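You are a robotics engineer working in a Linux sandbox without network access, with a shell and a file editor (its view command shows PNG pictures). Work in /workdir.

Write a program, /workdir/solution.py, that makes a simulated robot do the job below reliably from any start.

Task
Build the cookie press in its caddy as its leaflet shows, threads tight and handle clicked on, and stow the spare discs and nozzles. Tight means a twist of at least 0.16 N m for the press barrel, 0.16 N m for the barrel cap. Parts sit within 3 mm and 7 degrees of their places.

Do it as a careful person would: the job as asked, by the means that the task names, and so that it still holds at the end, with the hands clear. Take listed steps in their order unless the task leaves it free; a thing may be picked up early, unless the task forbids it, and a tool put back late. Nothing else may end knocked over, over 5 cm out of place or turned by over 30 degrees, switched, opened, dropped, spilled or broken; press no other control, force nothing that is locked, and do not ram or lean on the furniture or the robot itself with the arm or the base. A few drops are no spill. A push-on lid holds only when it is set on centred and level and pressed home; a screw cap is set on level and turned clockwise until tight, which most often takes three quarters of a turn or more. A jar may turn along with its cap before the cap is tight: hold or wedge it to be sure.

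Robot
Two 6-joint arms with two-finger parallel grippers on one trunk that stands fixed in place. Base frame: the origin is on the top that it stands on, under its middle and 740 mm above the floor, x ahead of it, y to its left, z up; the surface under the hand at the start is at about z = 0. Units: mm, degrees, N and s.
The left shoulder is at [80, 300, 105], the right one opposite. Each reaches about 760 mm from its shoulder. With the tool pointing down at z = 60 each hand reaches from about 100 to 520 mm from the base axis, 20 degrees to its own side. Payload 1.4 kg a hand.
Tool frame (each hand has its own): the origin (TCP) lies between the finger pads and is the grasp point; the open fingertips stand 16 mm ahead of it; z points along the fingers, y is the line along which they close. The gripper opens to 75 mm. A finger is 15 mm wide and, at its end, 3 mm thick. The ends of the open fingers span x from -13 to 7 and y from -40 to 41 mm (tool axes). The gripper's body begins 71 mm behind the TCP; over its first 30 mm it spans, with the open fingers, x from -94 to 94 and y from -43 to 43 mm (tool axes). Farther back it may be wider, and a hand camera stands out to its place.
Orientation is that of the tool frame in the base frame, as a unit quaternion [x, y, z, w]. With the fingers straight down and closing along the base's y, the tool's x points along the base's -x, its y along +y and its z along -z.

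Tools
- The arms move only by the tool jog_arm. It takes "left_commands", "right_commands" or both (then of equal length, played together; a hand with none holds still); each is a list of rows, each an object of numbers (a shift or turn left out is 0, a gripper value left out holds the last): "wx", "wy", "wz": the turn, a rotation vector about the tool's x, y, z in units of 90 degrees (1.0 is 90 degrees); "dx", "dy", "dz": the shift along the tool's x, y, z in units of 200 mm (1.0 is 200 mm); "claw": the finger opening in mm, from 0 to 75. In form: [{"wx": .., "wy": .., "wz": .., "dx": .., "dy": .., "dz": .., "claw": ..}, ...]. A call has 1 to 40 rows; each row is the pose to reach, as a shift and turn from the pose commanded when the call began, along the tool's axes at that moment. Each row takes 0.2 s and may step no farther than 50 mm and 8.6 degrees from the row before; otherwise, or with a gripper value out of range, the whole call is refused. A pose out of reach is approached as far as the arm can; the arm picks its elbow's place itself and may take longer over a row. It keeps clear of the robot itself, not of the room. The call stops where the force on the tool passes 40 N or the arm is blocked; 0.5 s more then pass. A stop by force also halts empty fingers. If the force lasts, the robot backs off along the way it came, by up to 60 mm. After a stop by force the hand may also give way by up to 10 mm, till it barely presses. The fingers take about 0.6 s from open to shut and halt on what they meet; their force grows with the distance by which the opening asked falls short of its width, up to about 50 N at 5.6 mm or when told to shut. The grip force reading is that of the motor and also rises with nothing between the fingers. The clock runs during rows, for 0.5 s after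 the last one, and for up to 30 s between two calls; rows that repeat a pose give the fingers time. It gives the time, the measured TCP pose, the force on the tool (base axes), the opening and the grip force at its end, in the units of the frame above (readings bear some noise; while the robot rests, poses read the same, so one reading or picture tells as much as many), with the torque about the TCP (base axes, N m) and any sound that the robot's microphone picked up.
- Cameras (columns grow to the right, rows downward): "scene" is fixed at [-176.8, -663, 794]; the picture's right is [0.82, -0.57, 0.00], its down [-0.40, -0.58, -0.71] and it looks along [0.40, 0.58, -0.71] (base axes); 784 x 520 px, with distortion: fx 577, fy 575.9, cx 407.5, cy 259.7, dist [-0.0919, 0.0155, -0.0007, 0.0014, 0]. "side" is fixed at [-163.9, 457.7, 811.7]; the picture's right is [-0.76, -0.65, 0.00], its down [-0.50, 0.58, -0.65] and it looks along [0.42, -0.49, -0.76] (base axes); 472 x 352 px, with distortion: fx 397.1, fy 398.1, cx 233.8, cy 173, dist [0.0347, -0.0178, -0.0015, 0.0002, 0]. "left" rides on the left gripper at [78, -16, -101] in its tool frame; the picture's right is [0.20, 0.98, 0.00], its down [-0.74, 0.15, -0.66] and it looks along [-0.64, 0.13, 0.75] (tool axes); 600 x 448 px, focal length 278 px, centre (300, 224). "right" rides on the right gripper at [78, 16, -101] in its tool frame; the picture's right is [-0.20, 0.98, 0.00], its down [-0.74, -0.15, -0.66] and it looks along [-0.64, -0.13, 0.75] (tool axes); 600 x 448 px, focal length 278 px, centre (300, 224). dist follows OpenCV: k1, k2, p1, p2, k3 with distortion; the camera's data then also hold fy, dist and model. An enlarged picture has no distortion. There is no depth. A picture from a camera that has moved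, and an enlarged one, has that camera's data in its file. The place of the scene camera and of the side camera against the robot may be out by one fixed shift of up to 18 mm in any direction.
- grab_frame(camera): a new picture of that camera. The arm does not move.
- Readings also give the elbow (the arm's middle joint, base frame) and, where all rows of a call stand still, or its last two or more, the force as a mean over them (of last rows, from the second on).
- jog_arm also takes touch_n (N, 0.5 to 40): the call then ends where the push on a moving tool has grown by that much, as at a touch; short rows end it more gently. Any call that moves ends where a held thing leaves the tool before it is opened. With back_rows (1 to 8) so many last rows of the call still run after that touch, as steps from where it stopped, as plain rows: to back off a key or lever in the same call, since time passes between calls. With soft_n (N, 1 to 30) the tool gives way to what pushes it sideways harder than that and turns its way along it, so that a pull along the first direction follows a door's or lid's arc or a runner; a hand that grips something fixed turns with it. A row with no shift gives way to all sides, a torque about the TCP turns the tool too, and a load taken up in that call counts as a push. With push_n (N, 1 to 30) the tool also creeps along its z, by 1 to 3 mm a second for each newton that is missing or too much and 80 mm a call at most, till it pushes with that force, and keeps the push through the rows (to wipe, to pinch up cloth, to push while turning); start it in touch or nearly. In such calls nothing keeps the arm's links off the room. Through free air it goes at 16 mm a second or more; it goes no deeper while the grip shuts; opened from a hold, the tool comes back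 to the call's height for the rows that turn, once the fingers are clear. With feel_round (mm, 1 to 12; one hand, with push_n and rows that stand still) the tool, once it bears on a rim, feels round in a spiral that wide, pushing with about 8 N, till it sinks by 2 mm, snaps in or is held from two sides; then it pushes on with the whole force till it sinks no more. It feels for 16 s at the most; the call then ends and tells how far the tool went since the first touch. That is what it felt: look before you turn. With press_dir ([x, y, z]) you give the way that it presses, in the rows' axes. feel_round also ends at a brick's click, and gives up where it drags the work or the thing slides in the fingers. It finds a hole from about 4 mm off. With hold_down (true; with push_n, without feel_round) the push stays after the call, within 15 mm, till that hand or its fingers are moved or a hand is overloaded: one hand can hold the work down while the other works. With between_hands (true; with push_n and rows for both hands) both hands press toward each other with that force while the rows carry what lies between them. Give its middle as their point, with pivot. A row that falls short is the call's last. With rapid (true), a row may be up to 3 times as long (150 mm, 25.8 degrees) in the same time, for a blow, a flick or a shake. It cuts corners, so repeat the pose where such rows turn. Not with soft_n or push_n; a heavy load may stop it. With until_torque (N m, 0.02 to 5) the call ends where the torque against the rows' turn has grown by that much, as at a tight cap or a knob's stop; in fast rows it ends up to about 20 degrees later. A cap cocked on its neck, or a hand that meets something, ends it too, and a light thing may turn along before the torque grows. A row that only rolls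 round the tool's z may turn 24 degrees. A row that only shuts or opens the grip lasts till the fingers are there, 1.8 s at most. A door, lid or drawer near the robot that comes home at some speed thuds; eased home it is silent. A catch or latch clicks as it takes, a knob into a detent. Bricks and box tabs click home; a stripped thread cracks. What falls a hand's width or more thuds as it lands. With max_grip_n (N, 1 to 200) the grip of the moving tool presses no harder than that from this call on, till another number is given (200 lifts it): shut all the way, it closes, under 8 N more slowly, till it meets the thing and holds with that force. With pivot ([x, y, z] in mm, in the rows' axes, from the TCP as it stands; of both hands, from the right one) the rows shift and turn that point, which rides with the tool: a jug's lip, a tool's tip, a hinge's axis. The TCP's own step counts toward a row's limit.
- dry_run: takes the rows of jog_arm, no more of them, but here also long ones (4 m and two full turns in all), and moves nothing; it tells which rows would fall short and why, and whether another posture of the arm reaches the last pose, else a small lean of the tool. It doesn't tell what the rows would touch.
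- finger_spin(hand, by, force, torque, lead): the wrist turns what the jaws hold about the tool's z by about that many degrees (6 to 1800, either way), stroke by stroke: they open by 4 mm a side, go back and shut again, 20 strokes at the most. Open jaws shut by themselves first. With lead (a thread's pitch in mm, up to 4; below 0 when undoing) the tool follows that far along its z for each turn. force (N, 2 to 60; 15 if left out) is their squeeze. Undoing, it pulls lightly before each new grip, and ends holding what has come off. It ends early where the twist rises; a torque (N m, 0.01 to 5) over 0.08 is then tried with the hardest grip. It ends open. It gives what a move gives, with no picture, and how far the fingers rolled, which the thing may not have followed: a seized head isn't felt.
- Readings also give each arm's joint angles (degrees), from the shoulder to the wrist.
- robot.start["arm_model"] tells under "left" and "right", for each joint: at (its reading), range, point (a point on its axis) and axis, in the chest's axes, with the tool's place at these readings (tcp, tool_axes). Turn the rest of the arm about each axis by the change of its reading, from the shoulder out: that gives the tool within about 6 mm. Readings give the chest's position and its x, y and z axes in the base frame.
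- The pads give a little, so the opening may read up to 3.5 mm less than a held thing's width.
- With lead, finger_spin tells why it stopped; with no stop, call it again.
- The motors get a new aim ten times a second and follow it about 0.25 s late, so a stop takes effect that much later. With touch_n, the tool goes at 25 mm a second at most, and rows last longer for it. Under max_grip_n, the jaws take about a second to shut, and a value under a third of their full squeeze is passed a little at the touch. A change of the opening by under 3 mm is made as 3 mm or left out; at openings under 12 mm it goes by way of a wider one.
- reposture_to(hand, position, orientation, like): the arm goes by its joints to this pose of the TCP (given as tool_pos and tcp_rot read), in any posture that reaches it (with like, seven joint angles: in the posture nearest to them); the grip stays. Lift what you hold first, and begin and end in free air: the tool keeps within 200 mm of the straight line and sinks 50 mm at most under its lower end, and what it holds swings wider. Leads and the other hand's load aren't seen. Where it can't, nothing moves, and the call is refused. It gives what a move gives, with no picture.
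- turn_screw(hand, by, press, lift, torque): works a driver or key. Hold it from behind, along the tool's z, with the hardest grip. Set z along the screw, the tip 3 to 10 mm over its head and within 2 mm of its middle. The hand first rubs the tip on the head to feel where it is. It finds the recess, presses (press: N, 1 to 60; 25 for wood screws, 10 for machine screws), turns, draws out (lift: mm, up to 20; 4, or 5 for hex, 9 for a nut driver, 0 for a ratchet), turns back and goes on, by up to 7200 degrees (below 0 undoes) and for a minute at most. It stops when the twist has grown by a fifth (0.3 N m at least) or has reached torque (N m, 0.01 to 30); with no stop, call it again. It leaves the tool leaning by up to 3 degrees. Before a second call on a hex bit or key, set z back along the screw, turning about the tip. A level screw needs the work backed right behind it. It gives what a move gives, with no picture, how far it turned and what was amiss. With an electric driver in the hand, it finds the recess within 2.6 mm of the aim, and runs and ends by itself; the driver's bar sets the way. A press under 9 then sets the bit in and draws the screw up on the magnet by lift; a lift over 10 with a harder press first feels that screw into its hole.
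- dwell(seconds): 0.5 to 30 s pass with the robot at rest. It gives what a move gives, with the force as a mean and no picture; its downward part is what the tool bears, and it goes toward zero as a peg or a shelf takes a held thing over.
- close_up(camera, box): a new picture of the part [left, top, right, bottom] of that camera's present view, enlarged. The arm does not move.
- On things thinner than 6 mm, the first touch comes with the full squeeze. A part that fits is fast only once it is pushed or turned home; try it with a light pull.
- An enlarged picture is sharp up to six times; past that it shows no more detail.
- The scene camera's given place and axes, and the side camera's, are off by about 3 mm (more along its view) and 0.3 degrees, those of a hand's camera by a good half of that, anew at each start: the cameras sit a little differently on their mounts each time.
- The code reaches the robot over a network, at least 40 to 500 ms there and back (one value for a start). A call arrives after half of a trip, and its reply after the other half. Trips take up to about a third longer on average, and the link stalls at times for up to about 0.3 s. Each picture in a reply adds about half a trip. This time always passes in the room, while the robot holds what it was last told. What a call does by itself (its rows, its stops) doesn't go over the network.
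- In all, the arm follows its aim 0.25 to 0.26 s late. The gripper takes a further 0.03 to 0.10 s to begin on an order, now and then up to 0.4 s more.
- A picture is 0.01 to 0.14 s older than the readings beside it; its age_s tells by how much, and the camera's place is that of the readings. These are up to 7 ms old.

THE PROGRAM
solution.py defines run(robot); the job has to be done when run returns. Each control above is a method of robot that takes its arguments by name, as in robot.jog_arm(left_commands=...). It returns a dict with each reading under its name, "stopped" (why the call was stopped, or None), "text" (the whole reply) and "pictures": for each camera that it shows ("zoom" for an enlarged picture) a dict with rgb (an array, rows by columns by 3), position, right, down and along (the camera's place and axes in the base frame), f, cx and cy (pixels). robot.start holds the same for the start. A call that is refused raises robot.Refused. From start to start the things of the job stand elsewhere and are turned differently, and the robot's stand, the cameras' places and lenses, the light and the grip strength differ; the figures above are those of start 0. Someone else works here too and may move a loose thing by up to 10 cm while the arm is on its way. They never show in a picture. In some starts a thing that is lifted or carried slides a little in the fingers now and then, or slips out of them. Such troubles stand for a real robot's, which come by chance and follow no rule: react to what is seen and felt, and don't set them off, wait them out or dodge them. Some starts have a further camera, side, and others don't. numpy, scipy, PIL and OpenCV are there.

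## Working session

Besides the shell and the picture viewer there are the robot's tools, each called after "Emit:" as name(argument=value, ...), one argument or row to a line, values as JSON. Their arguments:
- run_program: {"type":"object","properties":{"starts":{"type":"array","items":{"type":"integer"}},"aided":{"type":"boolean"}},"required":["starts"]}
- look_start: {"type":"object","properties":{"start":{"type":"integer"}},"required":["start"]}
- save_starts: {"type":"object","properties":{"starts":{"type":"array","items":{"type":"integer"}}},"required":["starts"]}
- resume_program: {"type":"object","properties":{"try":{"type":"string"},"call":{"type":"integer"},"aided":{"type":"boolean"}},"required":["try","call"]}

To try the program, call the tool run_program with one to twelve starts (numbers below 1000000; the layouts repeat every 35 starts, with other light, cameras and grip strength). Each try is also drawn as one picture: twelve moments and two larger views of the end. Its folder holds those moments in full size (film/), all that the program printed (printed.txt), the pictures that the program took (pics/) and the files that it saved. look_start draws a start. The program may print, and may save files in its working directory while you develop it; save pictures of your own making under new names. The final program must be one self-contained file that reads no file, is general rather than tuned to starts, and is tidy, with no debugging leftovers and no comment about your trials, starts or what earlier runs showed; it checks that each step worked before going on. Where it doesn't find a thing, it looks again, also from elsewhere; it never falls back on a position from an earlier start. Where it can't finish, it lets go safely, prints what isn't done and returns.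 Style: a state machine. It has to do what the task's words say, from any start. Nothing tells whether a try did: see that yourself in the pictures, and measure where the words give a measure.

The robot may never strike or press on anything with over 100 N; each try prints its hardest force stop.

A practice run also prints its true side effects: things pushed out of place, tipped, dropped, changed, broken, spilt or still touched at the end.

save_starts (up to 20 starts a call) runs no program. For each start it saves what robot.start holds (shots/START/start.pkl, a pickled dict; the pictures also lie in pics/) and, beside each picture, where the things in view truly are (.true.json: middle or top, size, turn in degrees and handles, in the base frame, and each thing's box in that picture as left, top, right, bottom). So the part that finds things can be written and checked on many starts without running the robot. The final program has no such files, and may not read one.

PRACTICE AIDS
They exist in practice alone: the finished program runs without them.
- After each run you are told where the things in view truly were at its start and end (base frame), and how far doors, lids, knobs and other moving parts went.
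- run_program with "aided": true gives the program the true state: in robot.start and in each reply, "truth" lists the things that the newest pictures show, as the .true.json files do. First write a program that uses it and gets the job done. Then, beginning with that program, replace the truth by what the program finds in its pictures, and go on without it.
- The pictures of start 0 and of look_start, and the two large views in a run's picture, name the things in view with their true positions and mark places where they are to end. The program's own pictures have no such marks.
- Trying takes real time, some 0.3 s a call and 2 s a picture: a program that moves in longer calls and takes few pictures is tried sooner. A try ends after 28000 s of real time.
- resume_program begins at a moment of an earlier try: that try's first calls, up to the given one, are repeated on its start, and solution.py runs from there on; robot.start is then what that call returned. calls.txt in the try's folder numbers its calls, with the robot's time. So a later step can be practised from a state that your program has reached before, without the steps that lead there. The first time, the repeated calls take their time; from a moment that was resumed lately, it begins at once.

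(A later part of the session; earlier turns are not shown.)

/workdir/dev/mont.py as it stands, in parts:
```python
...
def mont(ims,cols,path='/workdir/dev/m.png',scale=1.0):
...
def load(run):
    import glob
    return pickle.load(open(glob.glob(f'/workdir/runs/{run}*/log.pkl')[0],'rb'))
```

```bash
cd /workdir; cat dev/cad.py dev/parts.py dev/cal.py dev/cal3.py dev/mont.py; cat dev/mk.sh
```

```text
from vis import *
from mont import *
from scipy.optimize import least_squares
D0=dict(sx0=-118,sx1=-64,sy=22,sl=23.3,sw=5.4,il=20.2,iw=2.4,iz=26.5,b=14,sb=14,so=2,po=0,hx=0,hy=0,ho=31.2,hi=26.5,hz=23,hiz=21,px0=66,px1=114,py=23,pr=7.45,pt=5.5,pz=28,pc=26)
def caddy(d=D0,solids=True):
    s=Shape(); g=type('D',(),d)
    def rect(x,y,a,b,z): return np.array([[x-a,y-b,z],[x+a,y-b,z],[x+a,y+b,z],[x-a,y+b,z]])
    def hexa(r,z): a=np.radians(30+60*np.arange(6)); return np.c_[g.hx+r/np.cos(np.pi/6)*np.cos(a),g.hy+r/np.cos(np.pi/6)*np.sin(a),np.full(6,z)]
    for x,y,c in((g.sx0,g.sy,'green'),(g.sx1,g.sy,'blue'),(g.sx0,-g.sy,'yellow'),(g.sx1,-g.sy,'purple')):
            y=y+g.so; top,bot=rect(x,y,g.sl,g.sw,28),rect(x,y,g.sl,g.sw,g.sb)
            s.loop(top,(7,2)); s.loop(bot,(7,2)); inn=rect(x,y,g.il,g.iw,g.iz); s.loop(inn,(5,1))
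            for a,b in zip(top,bot): s.line(a,b,2)
            if solids:
                up=rect(x,y,g.il+1.5,g.iw+1.5,28); lo=rect(x,y,g.il,g.iw,g.b)
                for i in range(4): s.solid(np.vstack([A[[i,(i+1)%4]] for A in(top,bot,inn,up,lo)]),c)
    H=[hexa(g.ho,g.hz),hexa(g.ho,g.b),hexa(g.hi,g.hiz),hexa(g.hi,g.b)]
    for h in H: s.loop(h,(6,))
    if solids:
        for i in range(6): s.solid(np.vstack([A[[i,(i+1)%6]] for A in H+[hexa(g.hi+2,g.hz)]]),'teal')
    for x in(g.px0,g.px1):
        for y in(g.po-g.py,g.po+g.py):
            s.circle(g.pr,g.pc,16,(x,y)); s.circle(g.pr,g.b,16,(x,y)); s.rod([x,y,g.b],[x,y,g.pc],g.pr,g.pr,3)
            if solids: s.drum([(g.pr,g.b),(g.pr,g.pc),(g.pt,g.pz)],'teal',(x,y))
    r=3;V=rect(0,0,150-r,50-r,g.b-r)
    for i in range(4): s.rod(V[i],V[(i+1)%4],r,r,(36,14)[i%2])
    if solids: s.solid(np.vstack([rect(0,0,150,50,2)]+[rect(0,0,150-r+r*np.cos(a),50-r+r*np.cos(a),g.b-r+r*np.sin(a)) for a in np.radians([0,22,45,67,90])]),'teal')
    return s
def fitcad(sh,g,Rc,c):
    best=max((slide(sh,rot(2,y)@Rc,c,g[0],25)[::-1]+(y,) for y in range(-6,7,2)),key=lambda x:x[0])
    return align(sh,rot(2,best[2])@Rc,best[1],g,15,4,[10,7,5,3.5,2.5,1.7,1.2,1.0])
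if __name__=='__main__':
    np.set_printoptions(suppress=True)
    L={l['tag']:l for l in load('006')}; L.update({l['tag']:l for l in load('005') if l['tag'][0]=='h'})
    groups=[['cadA','cadC'],['cA1','cB1'],['cA2','cB2','cC2'],['h0'],['h1'],['h2'],['h3'],['h4']]
    Rc=rot(2,-109); c=np.array([308,-163,0.])
    G=[[View(L[k]['pic']) for k in g] for g in groups]; names=list(D0); d=dict(D0); sh=caddy(d); X=[]
    for g in G:
        R,t,q,C=fitcad(sh,g,Rc,c); X.append(np.r_[t-c,rv(R@Rc.T)]); print(X[-1].round(2),q.round(2))
    def pose(x): return rvm(x[3:])@Rc,c+x[:3]
    for it,sig in enumerate([6,5,5,4,4,3,3,2.5,2,1.5,1.2,1,1]):
        sh=caddy(d); obs=[]
        for i,g in enumerate(G):
            for v in g:
                R,t=pose(X[i]); P,n,e,ok=outline(sh,R,t,v,False); uv=v.project(P@R.T+t)[ok]; off,w=pull(v,uv,n[ok],e[ok],sig); obs.append((i,v,ok,uv+n[ok]*off[:,None],n[ok],np.sqrt(w)))
        def res(z):
            s2=caddy(dict(zip(names,z[6*len(G):])),False); r=[]
            for i,v,ok,m,n,w in obs:
                R,t=pose(z[6*i:6*i+6]); P,T=s2.edges((v.p-t)@R); r.append(((v.project(P[ok]@R.T+t)-m)*n).sum(1)*w)
            return np.concatenate(r+[(z[6*len(G):]-np.array(list(D0.values())))*0.5])
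        z=least_squares(res,np.concatenate(X+[np.array([d[k] for k in names],float)]),method='lm',max_nfev=160)
        X=[z.x[6*i:6*i+6] for i in range(len(G))]; d=dict(zip(names,z.x[6*len(G):]))
    print({k:round(float(v),2) for k,v in d.items()}); print(np.array(X).round(2))
    sh=caddy(d); mont([overlay(sh,*pose(X[i]),G[i][j]) for i,j in[(1,0),(2,1),(2,2),(5,0)]],2)
from vis import *
from mont import *
from dims import refine
def G(d): return type('D',(),d)
def lathe(s,prof,paint,solids,n=24,nr=5,rings=None):
    for i,(r,z) in enumerate(prof):
        if rings is None or i in rings: s.circle(r,z,n)
    for (r0,z0),(r1,z1) in zip(prof,prof[1:]): s.rod([0,0,z0],[0,0,z1],r0,r1,nr)
    if solids: s.drum(prof,paint,n=36)
def rect(x,y,a,b,z): return np.array([[x-a,y-b,z],[x+a,y-b,z],[x+a,y+b,z],[x-a,y+b,z]])
def hexa(r,z): a=np.radians(30+60*np.arange(6)); return np.c_[r/np.cos(np.pi/6)*np.cos(a),r/np.cos(np.pi/6)*np.sin(a),np.full(6,z)]
def nozzle(d,so=True):
    g=G(d); s=Shape(); lathe(s,[(g.r0,0),(g.r1,g.z1),(g.r2,40)],'steel',so,nr=10); s.circle(g.rh,40,12); return s
def ring(d,so=True):
    g=G(d); s=Shape(); a,b=hexa(g.a,0),hexa(g.a,g.z1); s.loop(a,(7,)); s.loop(b,(7,))
    for p,q in zip(a,b): s.line(p,q,4)
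    if so: s.solid(np.vstack([a,b]),'steel')
    lathe(s,[(g.rn,g.z1),(g.rn,28)],'steel',so,36,3); s.circle(g.rr,28,36); return s
def cap(d,so=True):
    g=G(d); s=Shape(); lathe(s,[(g.r,0),(g.r,g.h)],'steel',so,48); s.circle(g.rh,g.h,24); return s
def handle(d,so=True):
    g=G(d); s=Shape(); lathe(s,[(g.rs,0),(g.rs,g.z1)],'red',so,rings=[0]); f=g.f
    lathe(s,[(g.r,g.z1)]+[(g.r-f+f*np.cos(a),27-f+f*np.sin(a)) for a in np.radians([0,30,60,90])],'red',so,48,2); return s
def plunger(d,so=True):
    g=G(d); s=Shape(); lathe(s,[(g.r,0),(g.r,g.h)],'white',so,36,2); lathe(s,[(g.rr,g.h),(g.rr,160-g.c)],'steel',so,16,30); s.circle(g.rr-g.c,160,12); return s
def barrel(d,so=True):
    g=G(d); s=Shape(); lathe(s,[(g.rc,0),(g.rc,g.zc)],'steel',so,40,4); lathe(s,[(g.r,g.zc),(g.r,125)],'steel',so,40,25); s.circle(g.ri,125,30); s.circle(g.rci,0,30); return s
def drainer(d,so=True):
    g=G(d); s=Shape(); r=1.5;V=rect(0,0,62-r,75-r,g.b-r)
    for i in range(4): s.rod(V[i],V[(i+1)%4],r,r,20)
    if so: s.solid(np.vstack([rect(0,0,62,75,0),rect(0,0,62,75,g.b-1),rect(0,0,61,74,g.b)]),'steel')
    for x,y,c in((g.x1,g.y0,'yellow'),(g.x1,g.y1,'green'),(g.x0,g.y0,'blue'),(g.x0,g.y1,'purple')):
        a,b=rect(x,y,g.sl,g.sw,g.b),rect(x,y,g.sl,g.sw,20); s.loop(a,(8,2)); s.loop(b,(8,2))
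        if so: s.solid(np.vstack([a,b]),'steel')
        t=np.arange(32)*np.pi/16; V=[np.c_[x+20*np.cos(t),np.full(32,y+k*2),g.zd+20*np.sin(t)] for k in(-1,1)]
        for v in V: s.P.append(v); s.T.append(np.c_[-np.sin(t),0*t,np.cos(t)])
        if so: s.solid(np.vstack(V),c)
    s.circle(20,16,36,(g.rx,g.ry)); s.circle(20,20,36,(g.rx,g.ry))
    if so: s.drum([(20,16),(20,20)],'red',(g.rx,g.ry))
    return s
if __name__=='__main__':
    L={l['tag']:l for l in load('006')}; L5={l['tag']:l for l in load('005')}; L['ringh']=L5['ringh']; L['noz5']=L5['nozzle']; L['pl5']=L5['plunger']
    Rb=rot(2,-179)@rot(1,92.5); cb=np.array([211,-401,25])-Rb[:,2]*62.5
    jobs=[(nozzle,dict(r0=11,r1=11,z1=15,r2=3.5,rh=2.3),['r1'],[(k,np.eye(3),p) for k,p in[('nozzle',[151,86,0]),('noz5',[125,173,0]),('noz1',[151,86,0]),('noz2',[125,173,0])]]),
     (ring,dict(a=26,z1=19,rn=24,rr=21),['a'],[(k,rot(2,30),[147,-150,0]) for k in['six-sided foot ring','ringh','ring2']]),
     (cap,dict(r=26.5,h=18,rh=6.5),['r'],[(k,np.eye(3),[427,-373,0]) for k in['barrel cap','cap1','cap2']]),
     (handle,dict(r=18,rs=9,z1=14,f=4),['r'],[(k,np.eye(3),[438,-264,0]) for k in['plunger handle','hdl1','hdl2']]),
     (plunger,dict(r=17,h=6,rr=4.5,c=1.5),['r'],[(k,np.eye(3),[250,-516,0]) for k in['plunger','pl5','bar3']]),
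     (barrel,dict(rc=27.5,zc=13,r=22.5,ri=20,rci=25),['rc'],[(k,Rb,cb) for k in['press barrel','bar2','bar3']]),
     (drainer,dict(b=4,x0=-28,x1=32,y0=5,y1=50,sl=23.5,sw=5.5,zd=26,rx=0,ry=-45),[],[(k,rot(2,-73),[391,92,0]) for k in['drainer','dr1']])]
    ims=[]
    for f,d,fixed,V in jobs:
        sh=f(d); obs=[]
        for k,R,t in V:
            v=View(L[k]['pic']); t,sc=slide(sh,R,np.array(t,float),v,25); R,t,q,_=align(sh,R,t,[v],8,2,[7,5,3.5]); obs.append([[v],R,t])
        print(f.__name__,end=' '); d=refine(f,d,obs,[5,4,4,3,3,2.5,2,2,1.5,1.5,1.2,1,1],4,1,1.5,fixed); sh=f(d)
        for (v,),R,t in obs[:2]:
            P=outline(sh,R,t,v)[0]; uv=v.project(P@R.T+t); c=(uv.max(0)+uv.min(0))/2; w=(uv.max(0)-uv.min(0)).max()/2+10; s=400/(2*w)
            im=overlay(sh,R,t,v,s); ims.append(cv2.getRectSubPix(im,(400,400),tuple(c*s)))
    mont(ims,4)
from vis import *
from scipy.optimize import least_squares
np.set_printoptions(suppress=True,linewidth=200,precision=2)
D=pickle.load(open('pnp.pkl','rb'))
def chain(hand,q):
    s=SIDE[hand]; out=[]
    R=rot(2,-s*q[0]); p=np.array([60,s*300,104.8]); out.append((p,np.array([0,0,-s])))
    p=p+R@[20,0,0]; out.append((p,R[:,1])); R=R@rot(1,q[1]); p=p+R@[0,0,UPPER]; out.append((p,R[:,1]))
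    R=R@rot(1,q[2]); p=p+R@rot(1,-FORE_BEND)@[0,0,FORE]; out.append((p,R[:,1]))
    R=R@rot(1,q[3]); p=p+R@[0,0,WRIST]; out.append((p,-s*R[:,0])); R=R@rot(0,-s*(q[4]-90)); out.append((p,-s*R[:,2]))
    R=R@rot(2,-s*q[5]); return out,p+R@[TOOL_X,0,TOOL_Z],R
def torque(hand,q):
    J,p,R=chain(hand,q); P=[j[0] for j in J]
    M=[(1,1.24,(P[1]+P[2])/2),(2,0.85,(P[2]+P[3])/2),(3,0.46,(P[3]+P[4])/2),(4,0.35,P[4]+R[:,2]*5),(5,0.7,P[4]+R@[5,0,70])]
    return np.array([sum(m*9.81e-3*np.cross(c-J[i][0],[0,0,-1])@J[i][1] for k,m,c in M if k>=i) for i in range(6)])
if __name__=='__main__':
  for run,(o,Rc,c) in D.items():
    for h in SIDE:
        O=[x for x in o if x['h']==h]; prev=None; rows=[]
        for x in O:
            p,R=POSE(x['read'],h); x['qq']=ik(h,p,R); x['dir']=np.sign(x['qq']-prev) if prev is not None else np.zeros(6); x['mv']=x['qq']-prev if prev is not None else np.zeros(6);prev=x['qq']; x['tau']=torque(h,x['qq'])
            x['pc']=R.T@(x['pv']-p); x['Rcam']=R.T@x['Rv']
            M=Rc@x['R'].T; pt=M@(p-x['t'])+c; Rt=M@R; x['dq']=ik(h,pt,Rt)-x['qq']
        O=[x for x in O if x['conf']>0.55]
        print(run,h,'mean',np.mean([x['dq'] for x in O],0),'sd',np.std([x['dq'] for x in O],0),'cam',np.mean([x['pc'] for x in O],0),np.std([x['pc'] for x in O],0))
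        if run=='007_start4' and h=='right':
            for x in O[:28]: print(x['tag'][0],x['qq'].round(0),x['dq'],x['tau'][1:5].round(1),x['mv'].round(0))
from cal2 import *
def skew(a): return np.array([[0,-a[2],a[1]],[a[2],0,-a[0]],[-a[1],a[0],0]])
def frames(hand,q):
    s=SIDE[hand]; out=[]; p=np.array([60,s*300,0.]); out.append((p,np.eye(3)))
    R=rot(2,-s*q[0]); p=np.array([60,s*300,104.8])+R@[20,0,0]; out.append((p,R))
    R=R@rot(1,q[1]); p=p+R@[0,0,UPPER]; out.append((p,R))
    R=R@rot(1,q[2]); p=p+R@rot(1,-FORE_BEND)@[0,0,FORE]; out.append((p,R))
    R=R@rot(1,q[3]); p=p+R@[0,0,WRIST]; out.append((p,R)); R=R@rot(0,-s*(q[4]-90)); out.append((p,R))
    R=R@rot(2,-s*q[5]); out.append((p+R@[TOOL_X,0,TOOL_Z],R)); return out
def cols(x,h,c):
    J,_,_=chain(h,x['qq']); F=frames(h,x['qq']); C={}
    tw=lambda p,a: np.r_[np.radians(np.cross(a,c-p)),a]
    j=[tw(*k) for k in J]
    for i in range(6):
        C[f'off{i+1}']=(j[i],3); C[f'back{i+1}']=(j[i]*x['dir'][i],.3); C[f'scale{i+1}']=(j[i]*(x['qq'][i]-[45,0,100,60,90,0][i])/100,2)
    for i in range(1,5): C[f'comp{i+1}']=(j[i]*x['tau'][i],1); C[f'gs{i+1}']=(j[i]*np.tanh(x['tau'][i]/0.05),.3)
    for k,(p,R) in enumerate(F):
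        for a in range(3):
            C[f'T{k}{"xyz"[a]}']=(np.r_[R[:,a],0,0,0],2); C[f'R{k}{"xyz"[a]}']=(tw(p,R[:,a]),1)
    C['cadx']=(np.eye(6)[0],.5);C['cady']=(np.eye(6)[1],.5);C['cadw']=(np.eye(6)[5],.4)
    return C
def data(run,h):
    o,Rc,c=D[run]; O=prep(o,h); rows=[]
    for x in O:
        rows.append((cols(x,h,c),np.r_[c-x['t'],rv(Rc@x['R'].T)],x))
    return rows
def solve(rows,names,nl=True):
    A=np.array([[r[0][k][0] for k in names] for r in rows]).transpose(0,2,1); y=np.array([r[1] for r in rows]); s=np.array([rows[0][0][k][1] for k in names])
    W=np.tile(1/np.array([.4,.4,.4,.12,.12,.12]),(len(y),1)); W0=W.copy()
    for it in range(5):
        Aw=(A*W[...,None]).reshape(-1,len(names)); z=np.linalg.solve(Aw.T@Aw+np.diag(1/s**2),Aw.T@(y*W).ravel()); e=y-A@z; W=W0/np.sqrt(1+((e*W0)**2).mean(1,keepdims=True)/4)
    return z,e,np.log1p(((e*W0)**2).mean(1)/4).sum()
if __name__=='__main__':
    sets=[(run,h,data(run,h)) for run in D for h in SIDE]; allk=list(sets[0][2][0][0])
    names=['cadx','cady','cadw']+[f'off{i}' for i in range(1,7)]
    for it in range(12):
        sc=sorted((sum(solve(r,names+[k])[2] for _,_,r in sets),k) for k in allk if k not in names); names.append(sc[0][1])
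        Z=[solve(r,names) for _,_,r in sets]; print([(round(a),k) for a,k in sc[:3]],np.array([z[0][-1] for z in Z]),np.median(np.abs(np.vstack([z[1] for z in Z])),0)*1.48)
    for i,k in enumerate(names): print(k,np.array([z[0][i] for z in Z]))
import pickle,sys,numpy as np,cv2
from PIL import Image
def mont(ims,cols,path='/workdir/dev/m.png',scale=1.0):
    h=max(i.shape[0] for i in ims); w=max(i.shape[1] for i in ims)
    rows=(len(ims)+cols-1)//cols
    M=np.zeros((rows*h,cols*w,3),np.uint8)
    for k,i in enumerate(ims):
        if i.ndim==2: i=np.dstack([i]*3)
        M[k//cols*h:k//cols*h+i.shape[0],k%cols*w:k%cols*w+i.shape[1]]=i
    if scale!=1: M=cv2.resize(M,None,fx=scale,fy=scale,interpolation=cv2.INTER_AREA)
    Image.fromarray(M).save(path)
def load(run):
    import glob
    return pickle.load(open(glob.glob(f'/workdir/runs/{run}*/log.pkl')[0],'rb'))
#!/bin/bash
cd /workdir/dev; cat "$@" > ../solution.py
```

View /workdir/start0/pics/000_scene.png

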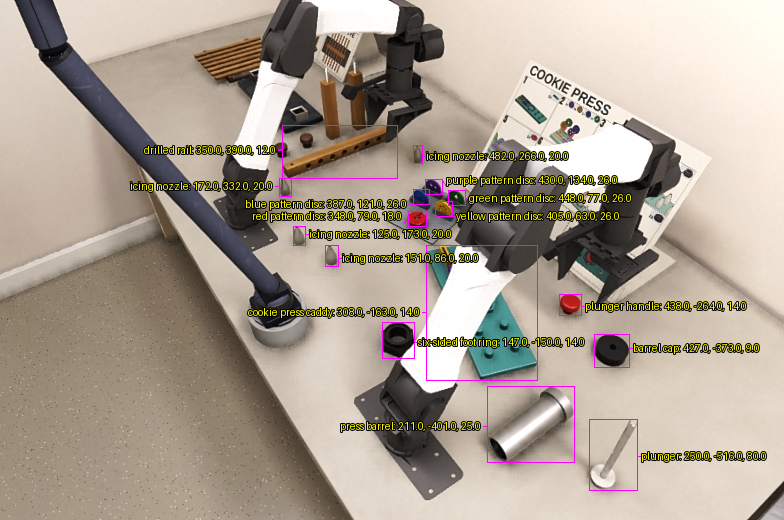

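```bash
cd /workdir; cat dev/lay.txt | head -80; ls shots/0 shots/0/pics; cat shots/0/pics/000_scene.true.json | head -c 3500
```

```text
0 True cap(427,-373) blue(387,121) caddy(308,-163 y-109 t0) drilled rail(350,390) green(448,77) N(125,173) N(151,86) N(172,332) N(482,266) plunger(250,-516) hdl(438,-264) barrel(211,-401 y-179 t93) purple(430,134) red(348,79 y-73 t0) ring(147,-150) yellow(405,63)
1 True cap(143,-381) blue(379,85) caddy(283,-197 y-89 t0) green(413,18) N(111,-139) N(183,-290) N(220,58) N(385,193) plunger(332,-618) hdl(207,-591) barrel(417,-209 y6 t93) purple(424,77) red(325,65 y-100 t0) ring(348,-412) square post(370,370) yellow(369,25)
2 True cap(402,-420) blue(362,211) caddy(210,-105 y-41 t0) disc drainer(367,183 y-69 t0) green(425,171) N(191,118) N(232,311) N(341,61) N(509,249) plunger(409,-21) hdl(401,-312) barrel(421,-167 y108 t93) purple(404,227) red(325,166 y-69 t0) ring(166,-368) yellow(383,155)
3 True cap(117,-100) blue(364,259) caddy(291,-5 y-90 t0) disc drainer(361,230 y-87 t0) green(413,201) N(114,94) N(187,64) N(366,325) N(408,380) plunger(442,-271) hdl(199,-346) barrel(404,42 y-92 t93) purple(409,261) red(316,228 y-87 t0) ring(239,-229) yellow(368,199)
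4 True cap(173,-106) blue(399,287) caddy(294,6 y-87 t0) disc drainer(395,259 y-90 t0) green(445,227) N(200,396) N(346,360) N(380,-35) N(401,116) plunger(412,-255) hdl(172,-227) barrel(446,-160 y179 t93) purple(444,287) red(350,259 y-90 t0) ring(140,41) yellow(400,227)
5 True cap(255,-236) blue(424,303) caddy(250,1 y-129 t0) disc drainer(415,276 y-97 t0) green(461,238) N(162,231) N(304,195) N(436,167) N(480,6) plunger(419,-120) hdl(484,-288) barrel(226,-371 y-93 t93) purple(468,298) red(371,281 y-97 t0) ring(350,-292) yellow(417,244)
6 True cap(529,-371) blue(387,220) caddy(337,-72 y17 t0) disc drainer(383,192 y-88 t0) green(434,162) N(114,-1) N(291,95) N(411,52) N(615,175) plunger(431,-233) hdl(192,-415) barrel(179,-232 y121 t93) purple(432,222) red(338,190 y-88 t0) ring(267,-498) yellow(389,160)
7 True cap(187,-371) blue(270,240) caddy(267,-21 y31 t0) disc drainer(268,212 y-86 t0) drilled rail(300,440) green(320,184) N(-14,204) N(392,193) N(412,315) plunger(173,-188) hdl(343,-272) barrel(447,-436 y2 t93) purple(315,244) red(223,208 y-86 t0) ring(293,-375) yellow(275,181)
8 True cap(375,-530) blue(334,-29) caddy(280,-318 y169 t0) green(378,-90) N(56,-100) N(158,126) N(195,-91) N(210,32) plunger(282,-639) hdl(294,-476) barrel(101,-514 y120 t93) purple(379,-30) red(283,-57 y-91 t0) ring(562,-645) square post(370,270) yellow(333,-89)
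9 True cap(177,-190) blue(336,163) caddy(290,-122 y-91 t0) drilled rail(350,390) green(380,101) N(93,86) N(184,197) N(192,112) N(441,68) plunger(438,-168) hdl(362,-526) barrel(426,-68 y177 t93) purple(381,161) red(286,136 y-92 t0) ring(172,4) yellow(335,103)
10 True cap(318,-46) blue(334,237) caddy(154,-16 y-91 t0) disc drainer(326,209 y-96 t0) green(372,172) N(11,73) N(185,318) N(254,343) N(401,-21) plunger(148,-213) hdl(323,-244) barrel(198,-347 y-42 t93) purple(378,232) red(281,214 y-96 t0) ring(375,-161) yellow(327,177)
11 True cap(159,-306) blue(336,110) caddy(311,-266 y-84 t0) green(352,37) N(112,14) N(156,-192) N(287,-49) N(447,-7) plunger(385,-593) hdl(269,-618) barrel(468,-324 y64 t93) purple(377,91) red(279,105 y-115 t0) ring(103,-479) square post(370,370) yellow(311,56)
12 True cap(106,-167) blue(330,319) caddy(313,37 y-88 t0) disc drainer(327,290 y-85 t0) green(380,263) N(193,98) N(455,329) N(456,257) N(516,452) plunger(501,-315) hdl(387,-334) barrel(354,-203 y143 t93) purple(375,323) red(283,286 y-85 t0) ring(105,23) yellow(335,259)
13 True cap(186,-322) blue(388,288) caddy(267,2 y-88 t0) disc drainer(381,260 y-94 t0) green(429,225) N(121,53) N(136,-33) N(381,24) N(384,155) plunger(80,-56) hdl(234,-234) barrel(359,-203 y-176 t93) purple(433,285) red(336,263 y-94 t0) ring(375,-401) yellow(384,228)
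14 True cap(192,-77) blue(403,278) caddy(300,-20 y-90 t0) disc drainer(405,249 y-77 t0) green(461,229) N(106,426) N(149,39) N(287,310) N(448,31) plunger(307,-342) hdl(308,-228) barrel(444,-220 y-126 t93) purple(447,288) red(361,239 y-77 t0) ring(420,-349) yellow(417,219)
15 True cap(411,-247) blue(387,197) caddy(300,-120 y-90 t0) drilled rail(350,390) green(445,150) N(95,97) N(214,-118) N(260,236) N(367,318) plunger(139,-432) hdl(125,-113) barrel(427,-45 y-99 t93) purple(431,208) red(345,158 y-77 t0) ring(238,-418) yellow(401,139)
16 True cap(116,-25) blue(379,232) caddy(339,-49 y-101 t0) disc drainer(375,203 y-88 t0) green(427,173) N(185,229) N(257,247) N(268,348) N(595,183) plunger(203,-428) hdl(347,-347) barrel(214,-54 y71 t93) purple(424,233) red(331,201 y-88 t0) ring(442,-411) yellow(382,172)
17 True cap(114,-170) blue(407,275) caddy(256,36 y177 t0) disc drainer(400,247 y-94 t0) green(447,212) N(144,256) N(175,180) N(439,365) N(557,283) plunger(383,-311) hdl(259,-315) barrel(384,-170 y145 t93) purple(452,272) red(355,250 y-94 t0) ring(248,-146) yellow(402,215)
18 True cap(237,-161) blue(406,354) caddy(242,36 y166 t0) disc drainer(398,326 y-95 t0) green(446,290) N(155,191) N(222,296) N(413,164) N(548,312) plunger(308,218) hdl(323,-226) barrel(514,-289 y-133 t93) purple(450,350) red(354,330 y-95 t0) ring(223,-282) yellow(401,294)
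19 True cap(380,-143) blue(376,511) caddy(333,199 y-87 t0) green(422,452) N(73,521) N(157,305) N(169,214) N(257,585) plunger(220,-69) hdl(515,-59) barrel(163,91 y163 t93) purple(421,512) red(327,482 y-89 t0) screw knob(230,770) ring(240,-226) yellow(377,451)
20 True cap(66,-468) blue(403,74) caddy(344,-201 y-87 t0) green(437,7) N(191,-205) N(210,181) N(237,-42) N(441,173) plunger(269,-458) hdl(234,-353) barrel(388,-489 y48 t93) purple(448,66) red(349,55 y-100 t0) ring(464,-262) square post(370,370) yellow(393,15)
21 True cap(430,-222) blue(386,441) caddy(343,63 y1 t0) disc drainer(379,413 y-93 t0) green(427,379) N(259,244) N(259,415) N(390,153) N(468,260) plunger(235,-62) hdl(394,-53) barrel(134,-119 y125 t93) purple(431,439) red(334,416 y-93 t0) ring(376,227) yellow(382,381)
22 True cap(181,-301) blue(371,225) caddy(233,-56 y-88 t0) disc drainer(359,199 y-105 t0) green(400,156) N(42,113) N(120,-16) N(230,235) N(418,26) plunger(377,-289) hdl(347,-429) barrel(365,-121 y131 t93) purple(415,214) red(316,210 y-105 t0) ring(100,-158) yellow(356,167)
23 True cap(371,-534) blue(382,88) caddy(291,-208 y-88 t0) green(448,52) N(207,-172) N(228,224) N(392,194) N(398,-198) plunger(310,-442) hdl(110,-464) barrel(436,-350 y-7 t93) purple(423,106) red(348,42 y-66 t0) ring(156,-294) square post(370,370) yellow(407,33)
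24 True cap(221,-704) blue(320,-99) caddy(309,-403 y-90 t0) green(337,-172) N(146,-84) N(423,3) N(424,-458) N(587,-98) plunger(443,-668) hdl(362,-690) barrel(32,-642 y118 t93) purple(361,-117) red(263,-105 y-114 t0) ring(187,-552) square post(370,170) yellow(296,-154)
25 True cap(295,-138) blue(370,341) caddy(228,85 y13 t0) disc drainer(368,313 y-84 t0) green(420,286) N(194,275) N(225,228) N(226,481) N(558,261) plunger(364,-407) hdl(282,-330) barrel(459,-281 y139 t93) purple(415,346) red(323,308 y-84 t0) ring(177,-229) yellow(376,282)
26 True cap(217,86) blue(399,176) caddy(327,-127 y-5 t0) disc drainer(389,149 y-101 t0) green(432,108) N(123,32) N(271,375) N(282,310) N(324,19) plunger(290,-236) hdl(235,-21) barrel(346,-371 y-82 t93) purple(443,167) red(344,157 y-101 t0) ring(196,-295) yellow(387,117)
27 True cap(426,-492) blue(269,-222) caddy(304,-513 y-85 t0) green(292,-293) N(163,-471) N(386,-202) N(426,-182) N(441,-298) plunger(503,-798) hdl(410,-611) barrel(93,-585 y115 t93) purple(312,-236) red(213,-232 y-109 t0) ring(109,-835) slate base(330,300) yellow(250,-278)
28 True cap(239,-337) blue(380,167) caddy(309,-103 y-94 t0) drilled rail(350,390) green(422,104) N(181,-56) N(191,139) N(257,169) N(400,272) plunger(136,-353) hdl(476,-381) barrel(350,-359 y131 t93) purple(425,164) red(329,141 y-94 t0) ring(444,-101) yellow(377,107)
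29 True cap(393,-206) blue(370,61) caddy(187,-131 y-97 t0) green(423,8) N(134,195) N(314,-174) N(369,164) N(483,-174) plunger(200,-520) hdl(154,-393) barrel(360,-329 y24 t93) purple(414,68) red(324,26 y-82 t0) ring(474,-290) square post(370,370) yellow(378,2)
30 True cap(413,30) blue(375,254) caddy(295,-60 y-91 t0) disc drainer(369,226 y-93 t0) green(417,191) N(142,180) N(184,-86) N(256,291) N(310,362) plunger(116,-124) hdl(404,-383) barrel(366,-269 y176 t93) purple(420,251) red(324,228 y-93 t0) ring(187,-242) yellow(372,194)
31 True cap(387,103) blue(314,306) caddy(243,-19 y-98 t0) disc drainer(300,281 y-109 t0) green(337,234) N(53,151) N(128,-98) N(245,412) N(348,399) plunger(323,-439) hdl(242,-266) barrel(375,-293 y-15 t93) purple(357,291) red(258,296 y-109 t0) ring(386,-128) yellow(294,249)
32 True cap(182,-431) blue(393,234) caddy(278,-164 y-95 t0) disc drainer(388,206 y-90 t0) green(438,175) N(136,154) N(232,338) N(313,393) N(543,263) plunger(514,-374) hdl(91,-41) barrel(506,-275 y-169 t93) purple(438,235) red(343,206 y-90 t0) ring(327,80) yellow(393,174)
33 True cap(425,-163) blue(312,219) caddy(300,-120 y-90 t0) drilled rail(350,390) green(351,155) N(115,-97) N(217,-32) N(304,92) N(411,-65) plunger(449,-434) hdl(273,-446) barrel(187,-252 y-62 t93) purple(357,215) red(259,195 y-95 t0) ring(427,-311) yellow(306,159)
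34 True cap(123,-30) blue(352,221) caddy(311,-60 y-97 t0) disc drainer(338,196 y-108 t0) green(375,150) N(115,84) N(192,153) N(209,6) N(479,301) plunger(122,-393) hdl(332,-266) barrel(389,-424 y-1 t93) purple(394,207) red(295,210 y-108 t0) ring(436,-191) yellow(333,164)
shots/0:
pics
start.pkl

shots/0/pics:
000_left.json
000_left.png
000_left.true.json
000_right.json
000_right.png
000_right.true.json
000_scene.json
000_scene.png
000_scene.true.json
000_side.json
000_side.png
000_side.true.json
{"time_s": 0.0, "things": [{"name": "cookie press caddy", "centre": [308.0, -163.0, 14.0], "size": [300.0, 100.0, 28.0], "yaw": -109.0, "tilt": 0, "foot_top_z": [0.0, 28.0], "box": [426, 245, 537, 380]}, {"name": "six-sided foot ring", "centre": [147.0, -150.0, 14.0], "size": [52.0, 60.0, 28.0], "yaw": 30.0, "tilt": 0, "foot_top_z": [0.0, 28.0], "box": [382, 322, 414, 358]}, {"name": "red pattern disc", "centre": [348.0, 79.0, 18.0], "size": [40.0, 40.0, 4.0], "yaw": -73.0, "tilt": 0, "foot_top_z": [16.0, 20.0], "box": [408, 211, 426, 226]}, {"name": "green pattern disc", "centre": [448.0, 77.0, 26.0], "size": [40.0, 40.0, 4.0], "yaw": -73.0, "tilt": 90, "foot_top_z": [4.0, 48.0], "box": [448, 190, 465, 205]}, {"name": "blue pattern disc", "centre": [387.0, 121.0, 26.0], "size": [40.0, 40.0, 4.0], "yaw": -73.0, "tilt": 90, "foot_top_z": [4.0, 48.0], "box": [413, 189, 429, 204]}, {"name": "yellow pattern disc", "centre": [405.0, 63.0, 26.0], "size": [40.0, 40.0, 4.0], "yaw": -73.0, "tilt": 90, "foot_top_z": [4.0, 48.0], "box": [435, 201, 452, 216]}, {"name": "purple pattern disc", "centre": [430.0, 134.0, 26.0], "size": [40.0, 40.0, 4.0], "yaw": -73.0, "tilt": 90, "foot_top_z": [4.0, 48.0], "box": [425, 179, 442, 194]}, {"name": "plunger", "centre": [250.0, -516.0, 80.0], "size": [34.0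, 34.0, 160.0], "yaw": -49.0, "tilt": 0, "foot_top_z": [0.0, 160.0], "box": [589, 419, 637, 490]}, {"name": "icing nozzle", "centre": [172.0, 332.0, 20.0], "size": [22.0, 22.0, 40.0], "yaw": 110.0, "tilt": 0, "foot_top_z": [0.0, 40.0], "box": [279, 178, 291, 196]}, {"name": "icing nozzle", "centre": [151.0, 86.0, 20.0], "size": [22.0, 22.0, 40.0], "yaw": 4.0, "tilt": 0, "foot_top_z": [0.0, 40.0], "box": [325, 245, 338, 266]}, {"name": "icing nozzle", "centre": [125.0, 173.0, 20.0], "size": [22.0, 22.0, 40.0], "yaw": 139.0, "tilt": 0, "foot_top_z": [0.0, 40.0], "box": [293, 226, 305, 245]}, {"name": "icing nozzle", "centre": [482.0, 266.0, 20.0], "size": [22.0, 22.0, 40.0], "yaw": 84.0, "tilt": 0, "foot_top_z": [0.0, 40.0], "box": [413, 145, 422, 163]}, {"name": "press barrel", "centre": [211.0, -401.0, 25.0], "size": [55.0, 55.0, 125.0], "yaw": -179.0, "tilt": 93, "foot_top_z": [-6.0, 56.0], "box": [487, 386, 574, 462]}, {"name": "barrel cap", "centre": [427.0, -373.0, 9.0], "size": [53.0, 53.0, 18.0], "yaw": -73.0, "tilt": 0, "foot_top_z": [0.0, 18.0], "box": [594, 334, 629, 367]}, {"name": "plunger handle", "centre": [438.0, -264.0, 14.0], "size": [36.0, 36.0, 27.0], "yaw": 179.0, "tilt": 0, "foot_top_z": [0.0, 27.0], "box": [559, 294, 581, 315]}, {"name": "drilled rail", "centre": [350.0, 390.0, 12.0], "size": [296.0, 26.0, 24.0], "yaw": 0.0, "tilt": 0, "foot_top_z": [0.0, 24.0], "box": [282, 125, 397, 178]}]}
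```

```bash
cd /workdir/dev; cat cal2.py pnp.py e3.py | head -80; timeout 500 python cal3.py
```

```text
from cal import *
def prep(o,h):
    O=[x for x in o if x['h']==h]; prev=None; play=np.zeros(6)
    for x in O:
        p,R=POSE(x['read'],h); x['qq']=ik(h,p,R); mv=x['qq']-prev if prev is not None else np.zeros(6); prev=x['qq']
        play=np.clip(play+mv/0.3,-1,1); x['dir']=play.copy(); x['tau']=torque(h,x['qq']); x['p']=p; x['Rt']=R
    return [x for x in O if x['conf']>0.55]
blocks=dict(off=6,cad=3,mountR=3,mountT=3,comp=4,back=6,baseT=1,baseR=2,scale=6,sin=12,gsign=2)
sig=dict(off=3,cad=np.array([10,10,3]),mountR=2,mountT=3,comp=1,back=1,baseT=3,baseR=1,scale=2,sin=1,gsign=1)
def fit(O,h,Rc,c,use):
    n=sum(blocks[k] for k in use)
    def un(z):
        d={k:np.zeros(v) for k,v in blocks.items()}; i=0
        for k in use: d[k]=z[i:i+blocks[k]]; i+=blocks[k]
        return d
    def err(z):
        d=un(z); r=[]
        for x in O:
            q=x['qq']+d['off']+np.r_[0,d['comp'],0]*x['tau']+d['back']*x['dir']+d['scale']*(x['qq']-[45,0,100,60,90,0])/100+d['sin'][:6]*np.sin(np.radians(x['qq']))+d['sin'][6:]*np.cos(np.radians(x['qq']))+np.r_[0,0,0,d['gsign'],0]*np.tanh(x['tau']/0.05)
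            p,R=fk(h,q); p0,R0=fk(h,x['qq']); B=rvm(np.r_[d['baseR'],0]); b0=np.array([60,SIDE[h]*300,0]); p=B@(p-b0)+b0+[0,0,d['baseT'][0]]; R=B@R
            Rv=R@rvm(d['mountR'])@R0.T@x['Rv']; pv=p+R@(d['mountT']+R0.T@(x['pv']-p0))
            Rk=rot(2,d['cad'][2])@Rc; ck=c+np.r_[d['cad'][:2],0]
            M=x['Rv']@Rv.T; r.append(np.r_[M@(ck-pv)+x['pv']-x['t'],rv(M@Rk@x['R'].T)])
        return np.array(r)
    def res(z): d=un(z); return np.r_[(err(z)/[.5,.5,.5,.15,.15,.15]).ravel(),np.concatenate([d[k]/sig[k] for k in use])]
    z=least_squares(res,np.zeros(n),loss='soft_l1',max_nfev=15).x; e=err(z); d=un(z)
    return e,{k:d[k] for k in use}
if __name__=='__main__':
  for run,(o,Rc,c) in D.items():
    for h in SIDE:
        O=prep(o,h)
        for use in (['off','cad'],['off','cad','mountR','mountT'],['off','cad','mountR','mountT','comp'],['off','cad','mountR','mountT','comp','back','gsign','baseT','baseR']):
            e,d=fit(O,h,Rc,c,use); print(run[4:],h,len(use),'rms',np.sqrt((e**2).mean(0)),*([f'{k}{v}' for k,v in d.items()] if len(use)>4 else []))
from cad import *
import sys,time
np.set_printoptions(suppress=True,linewidth=200)
sh=caddy(); out={}
for run in sys.argv[1:]:
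    L=load(run); T=L.pop(); Rc=rot(2,T['cookie press caddy']['yaw']); c=np.array(T['cookie press caddy']['centre'])*[1,1,0]; o=[]
    for l in L:
        v=View(l['pic']); R,t,q,C=fitcad(sh,[v],Rc,c)
        o.append(dict(h=l['cam'],tag=l['tag'],q=Q(l['read'],l['cam']),cmd=l['cmd'],R=R,t=t,conf=q,C=C,Rv=v.R,pv=v.p,read=l['read']))
    out[run]=(o,Rc,c); print(run,np.array([x['conf'] for x in o]).round(2))
pickle.dump(out,open('pnp.pkl','wb'))
def run(robot):
    b=Bot(robot); rng=np.random.default_rng(1)
    T={t['name']:t for t in robot.start['truth']}
    c=np.array(T['cookie press caddy']['centre']); u=rot(2,T['cookie press caddy']['yaw'])@[1,0,0]
    park={}
    for h in SIDE:
        b.rep(h,[390,SIDE[h]*297,140],tool_rot(0,10))
        b.line(h,[370,SIDE[h]*297,270],tool_rot(0,35)); park[h]=([300,SIDE[h]*330,290],tool_rot(0,35)); b.joint(h,*park[h])
    for h in SIDE:
        s=SIDE[h]; Rc=np.array([[0.2026*s,0.9792,0],[-0.7378,0.1537*s,-0.6574],[-0.644,0.1321*s,0.7536]]).T; pc=np.array([77.5,-16*s,-100])
        b.joint(h,[260,s*60,240],tool_rot(-50*s,25)); n=0
        while n<30:
            p=rng.uniform([100,-140,70],[380,140,260]); R=tool_rot(rng.uniform(-150,150),rng.uniform(-10,45))@rot(0,rng.uniform(-10,10)); q=ik(h,p,R)
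            if q is None or (q<LO+4).any() or (q>HI-4).any() or (p-R@[44,0,166])[0]>400: continue
            C=(c+np.linspace(-140,140,8)[:,None]*u-(p+R@pc))@(R@Rc); uv=C[:,:2]/C[:,2:]*278+[300,224]
            if ((C[:,2]>0)&(uv[:,0]>20)&(uv[:,0]<580)&(uv[:,1]>15)&(uv[:,1]<175)).sum()<6: continue
            q0=ik(h,*b.cmd[h])
            if min(fk(h,q0+(q-q0)*k/10)[0][2] for k in range(11))<65: continue
            b.joint(h,p,R); b.snap(h,'cal'); b.log[-1]['cmd']=q; n+=1
            if b.last['stopped']: b.show(h)
            if n%5==0:
                for d in rng.normal(0,3,(2,3)):
                    b.line(h,p+d); b.snap(h,'small'); b.log[-1]['cmd']=ik(h,p+d,R)
        b.joint(h,[260,s*60,240],tool_rot(-50*s,25)); b.joint(h,*park[h])
    b.log.append(T); b.save()
[(223, 'R0y'), (282, 'T5y'), (284, 'R0x')] [-1.46 -1.53 -1.36 -1.27 -1.39 -0.64] [1.12 1.37 0.94 0.18 0.28 0.22]
[(191, 'T6x'), (194, 'comp4'), (198, 'T5z')] [ 2.2   0.53 -0.    3.43  5.13  1.99] [1.28 1.02 0.65 0.18 0.28 0.2 ]
[(171, 'R6z'), (171, 'T6y'), (172, 'comp4')] [ 3.55 -0.75  1.13 -2.91  3.39 -3.99] [1.   0.84 0.58 0.18 0.27 0.22]
[(157, 'T5z'), (157, 'T6z'), (157, 'back1')] [-3.51  1.38 -0.56  0.89 -4.12  3.88] [0.95 0.8  0.51 0.16 0.27 0.21]
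[(141, 'back1'), (149, 'comp5'), (149, 'R0x')] [-0.09 -0.1  -0.1  -0.09 -0.13 -0.13] [0.63 0.61 0.52 0.16 0.26 0.17]
[(130, 'comp5'), (131, 'gs5'), (131, 'scale5')] [0.8  1.34 0.84 0.81 1.2  1.79] [0.67 0.59 0.5  0.14 0.2  0.15]
[(115, 'comp4'), (122, 'scale4'), (123, 'gs4')] [0.13 0.37 0.3  0.61 0.44 0.93] [0.52 0.5  0.51 0.13 0.2  0.16]
[(107, 'comp2'), (108, 'scale2'), (109, 'T1x')] [0.08 0.11 0.04 0.05 0.02 0.01] [0.55 0.51 0.46 0.12 0.19 0.15]
[(102, 'T0x'), (103, 'T0y'), (103, 'R3x')] [-9.35 -3.52  1.33  5.86  2.78  9.09] [0.52 0.48 0.42 0.12 0.19 0.14]
[(99, 'R3x'), (100, 'T5y'), (100, 'R6x')] [ 0.26  0.02  0.19 -0.23  0.19 -0.32] [0.54 0.47 0.46 0.11 0.18 0.15]
[(96, 'T5y'), (97, 'R6x'), (97, 'gs5')] [-0.12  2.52 -0.17  0.74 -0.15  1.73] [0.53 0.43 0.44 0.11 0.18 0.15]
[(94, 'R6x'), (94, 'gs5'), (94, 'gs4')] [ 0.2   0.08  0.01 -0.12  0.03 -0.42] [0.54 0.46 0.46 0.11 0.18 0.16]
cadx [-0.55 -0.21  0.09  0.36  0.19  0.53]
cady [ 0.9   0.13 -0.24  0.27 -0.16  0.23]
cadw [-0.43 -1.03  0.32  0.52 -0.1   1.32]
off1 [-0.22  0.06  0.36 -0.28 -0.88 -1.57]
off2 [0.55 0.07 0.79 0.46 0.65 0.56]
off3 [-0.34  0.12  0.02  0.32  0.26 -0.5 ]
off4 [-2.25 -1.71 -0.1   1.51  0.67  4.09]
off5 [-0.57 -0.13  1.23  1.49 -1.53  0.3 ]
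off6 [ 1.5  -1.86 -0.25  4.62  1.35  3.51]
R0y [-1.43 -1.45 -1.45 -1.53 -1.39 -0.89]
T6x [ 0.11 -0.01 -0.56  3.04  3.16  1.86]
R6z [ 1.67 -0.32 -0.21 -1.55  2.97 -1.97]
T5z [-2.43  3.76  0.68  2.28 -2.07  5.62]
back1 [-0.09 -0.1  -0.1  -0.07 -0.12 -0.12]
comp5 [1.19 1.78 1.25 1.61 1.66 3.03]
comp4 [0.29 0.56 0.4  0.61 0.53 0.84]
comp2 [0.05 0.08 0.04 0.05 0.04 0.04]
T0x [-8.85 -3.39  1.49  5.73  3.02  8.49]
R3x [ 0.19 -0.12  0.19 -0.24  0.18 -0.29]
T5y [-0.81  2.2  -0.2   1.16 -0.26  3.82]
R6x [ 0.2   0.08  0.01 -0.12  0.03 -0.42]
```

```bash
cd /workdir/dev; python -c "
from mont import *
import cv2
ims=[pickle.load(open(f'../shots/{s}/start.pkl','rb'))['pictures']['scene']['rgb'] for s in (1,7,8,19,24,27)]
mont(ims,2,scale=0.9)
d=pickle.load(open('../shots/1/start.pkl','rb')); print(d.keys()); print({k:(v if k!='rgb' else v.shape) for k,v in d['pictures']['left'].items()})
"
```

```text
dict_keys(['stopped', 'text', 'time_s', 'left_tool_pos', 'left_tcp_rot', 'left_ft_force', 'left_torque', 'left_opening', 'left_gripper_force', 'left_joint angles', 'left_elbow', 'right_tool_pos', 'right_tcp_rot', 'right_ft_force', 'right_torque', 'right_opening', 'right_gripper_force', 'right_joint angles', 'right_elbow', 'chest position', 'chest axes', 'pictures', 'arm_model'])
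{'position': array([321.9, 280.3, 213.2]), 'right': array([-0.2027,  0.9792, -0.0034]), 'down': array([0.7503, 0.1576, 0.642 ]), 'along': array([ 0.6291,  0.1276, -0.7667]), 'f': 278.2, 'cx': 300.0, 'cy': 224.0, 'age_s': 0.127, 'rgb': (448, 600, 3)}
```

View /workdir/dev/m.png

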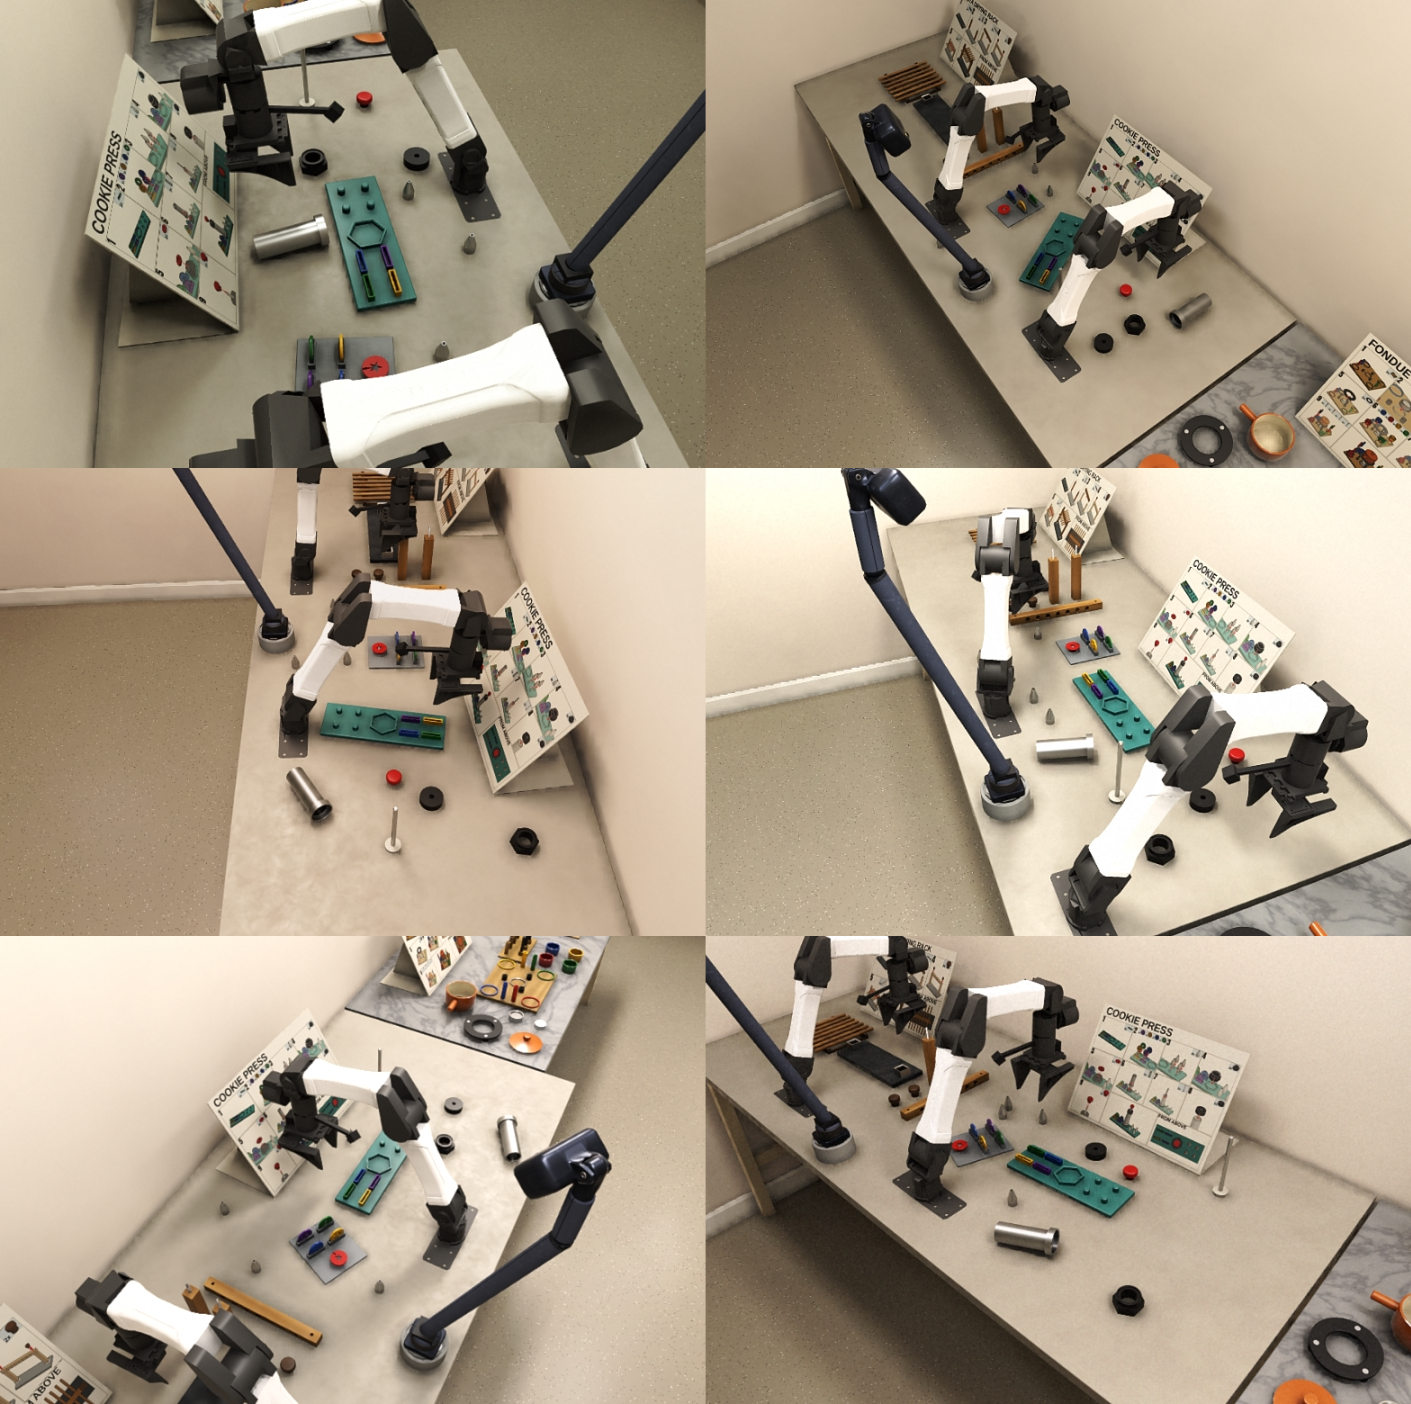

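```bash
cd /workdir/dev; python -c "
from mont import *
import cv2
L=load('008'); print([(l['tag'],l['read']['left_opening']) for l in L])
L6={l['tag']:l for l in load('006')}
ims=[(255*(l['pic']['rgb']/255)**0.6).astype(np.uint8) for l in L[:4]]+[L6['drainer']['pic']['rgb'],L6['dr1']['pic']['rgb']]
mont(ims,2)
"
```

```text
[('open75', 74.9), ('open50', 50.0), ('open25', 24.8), ('open0', 0.0)]
```

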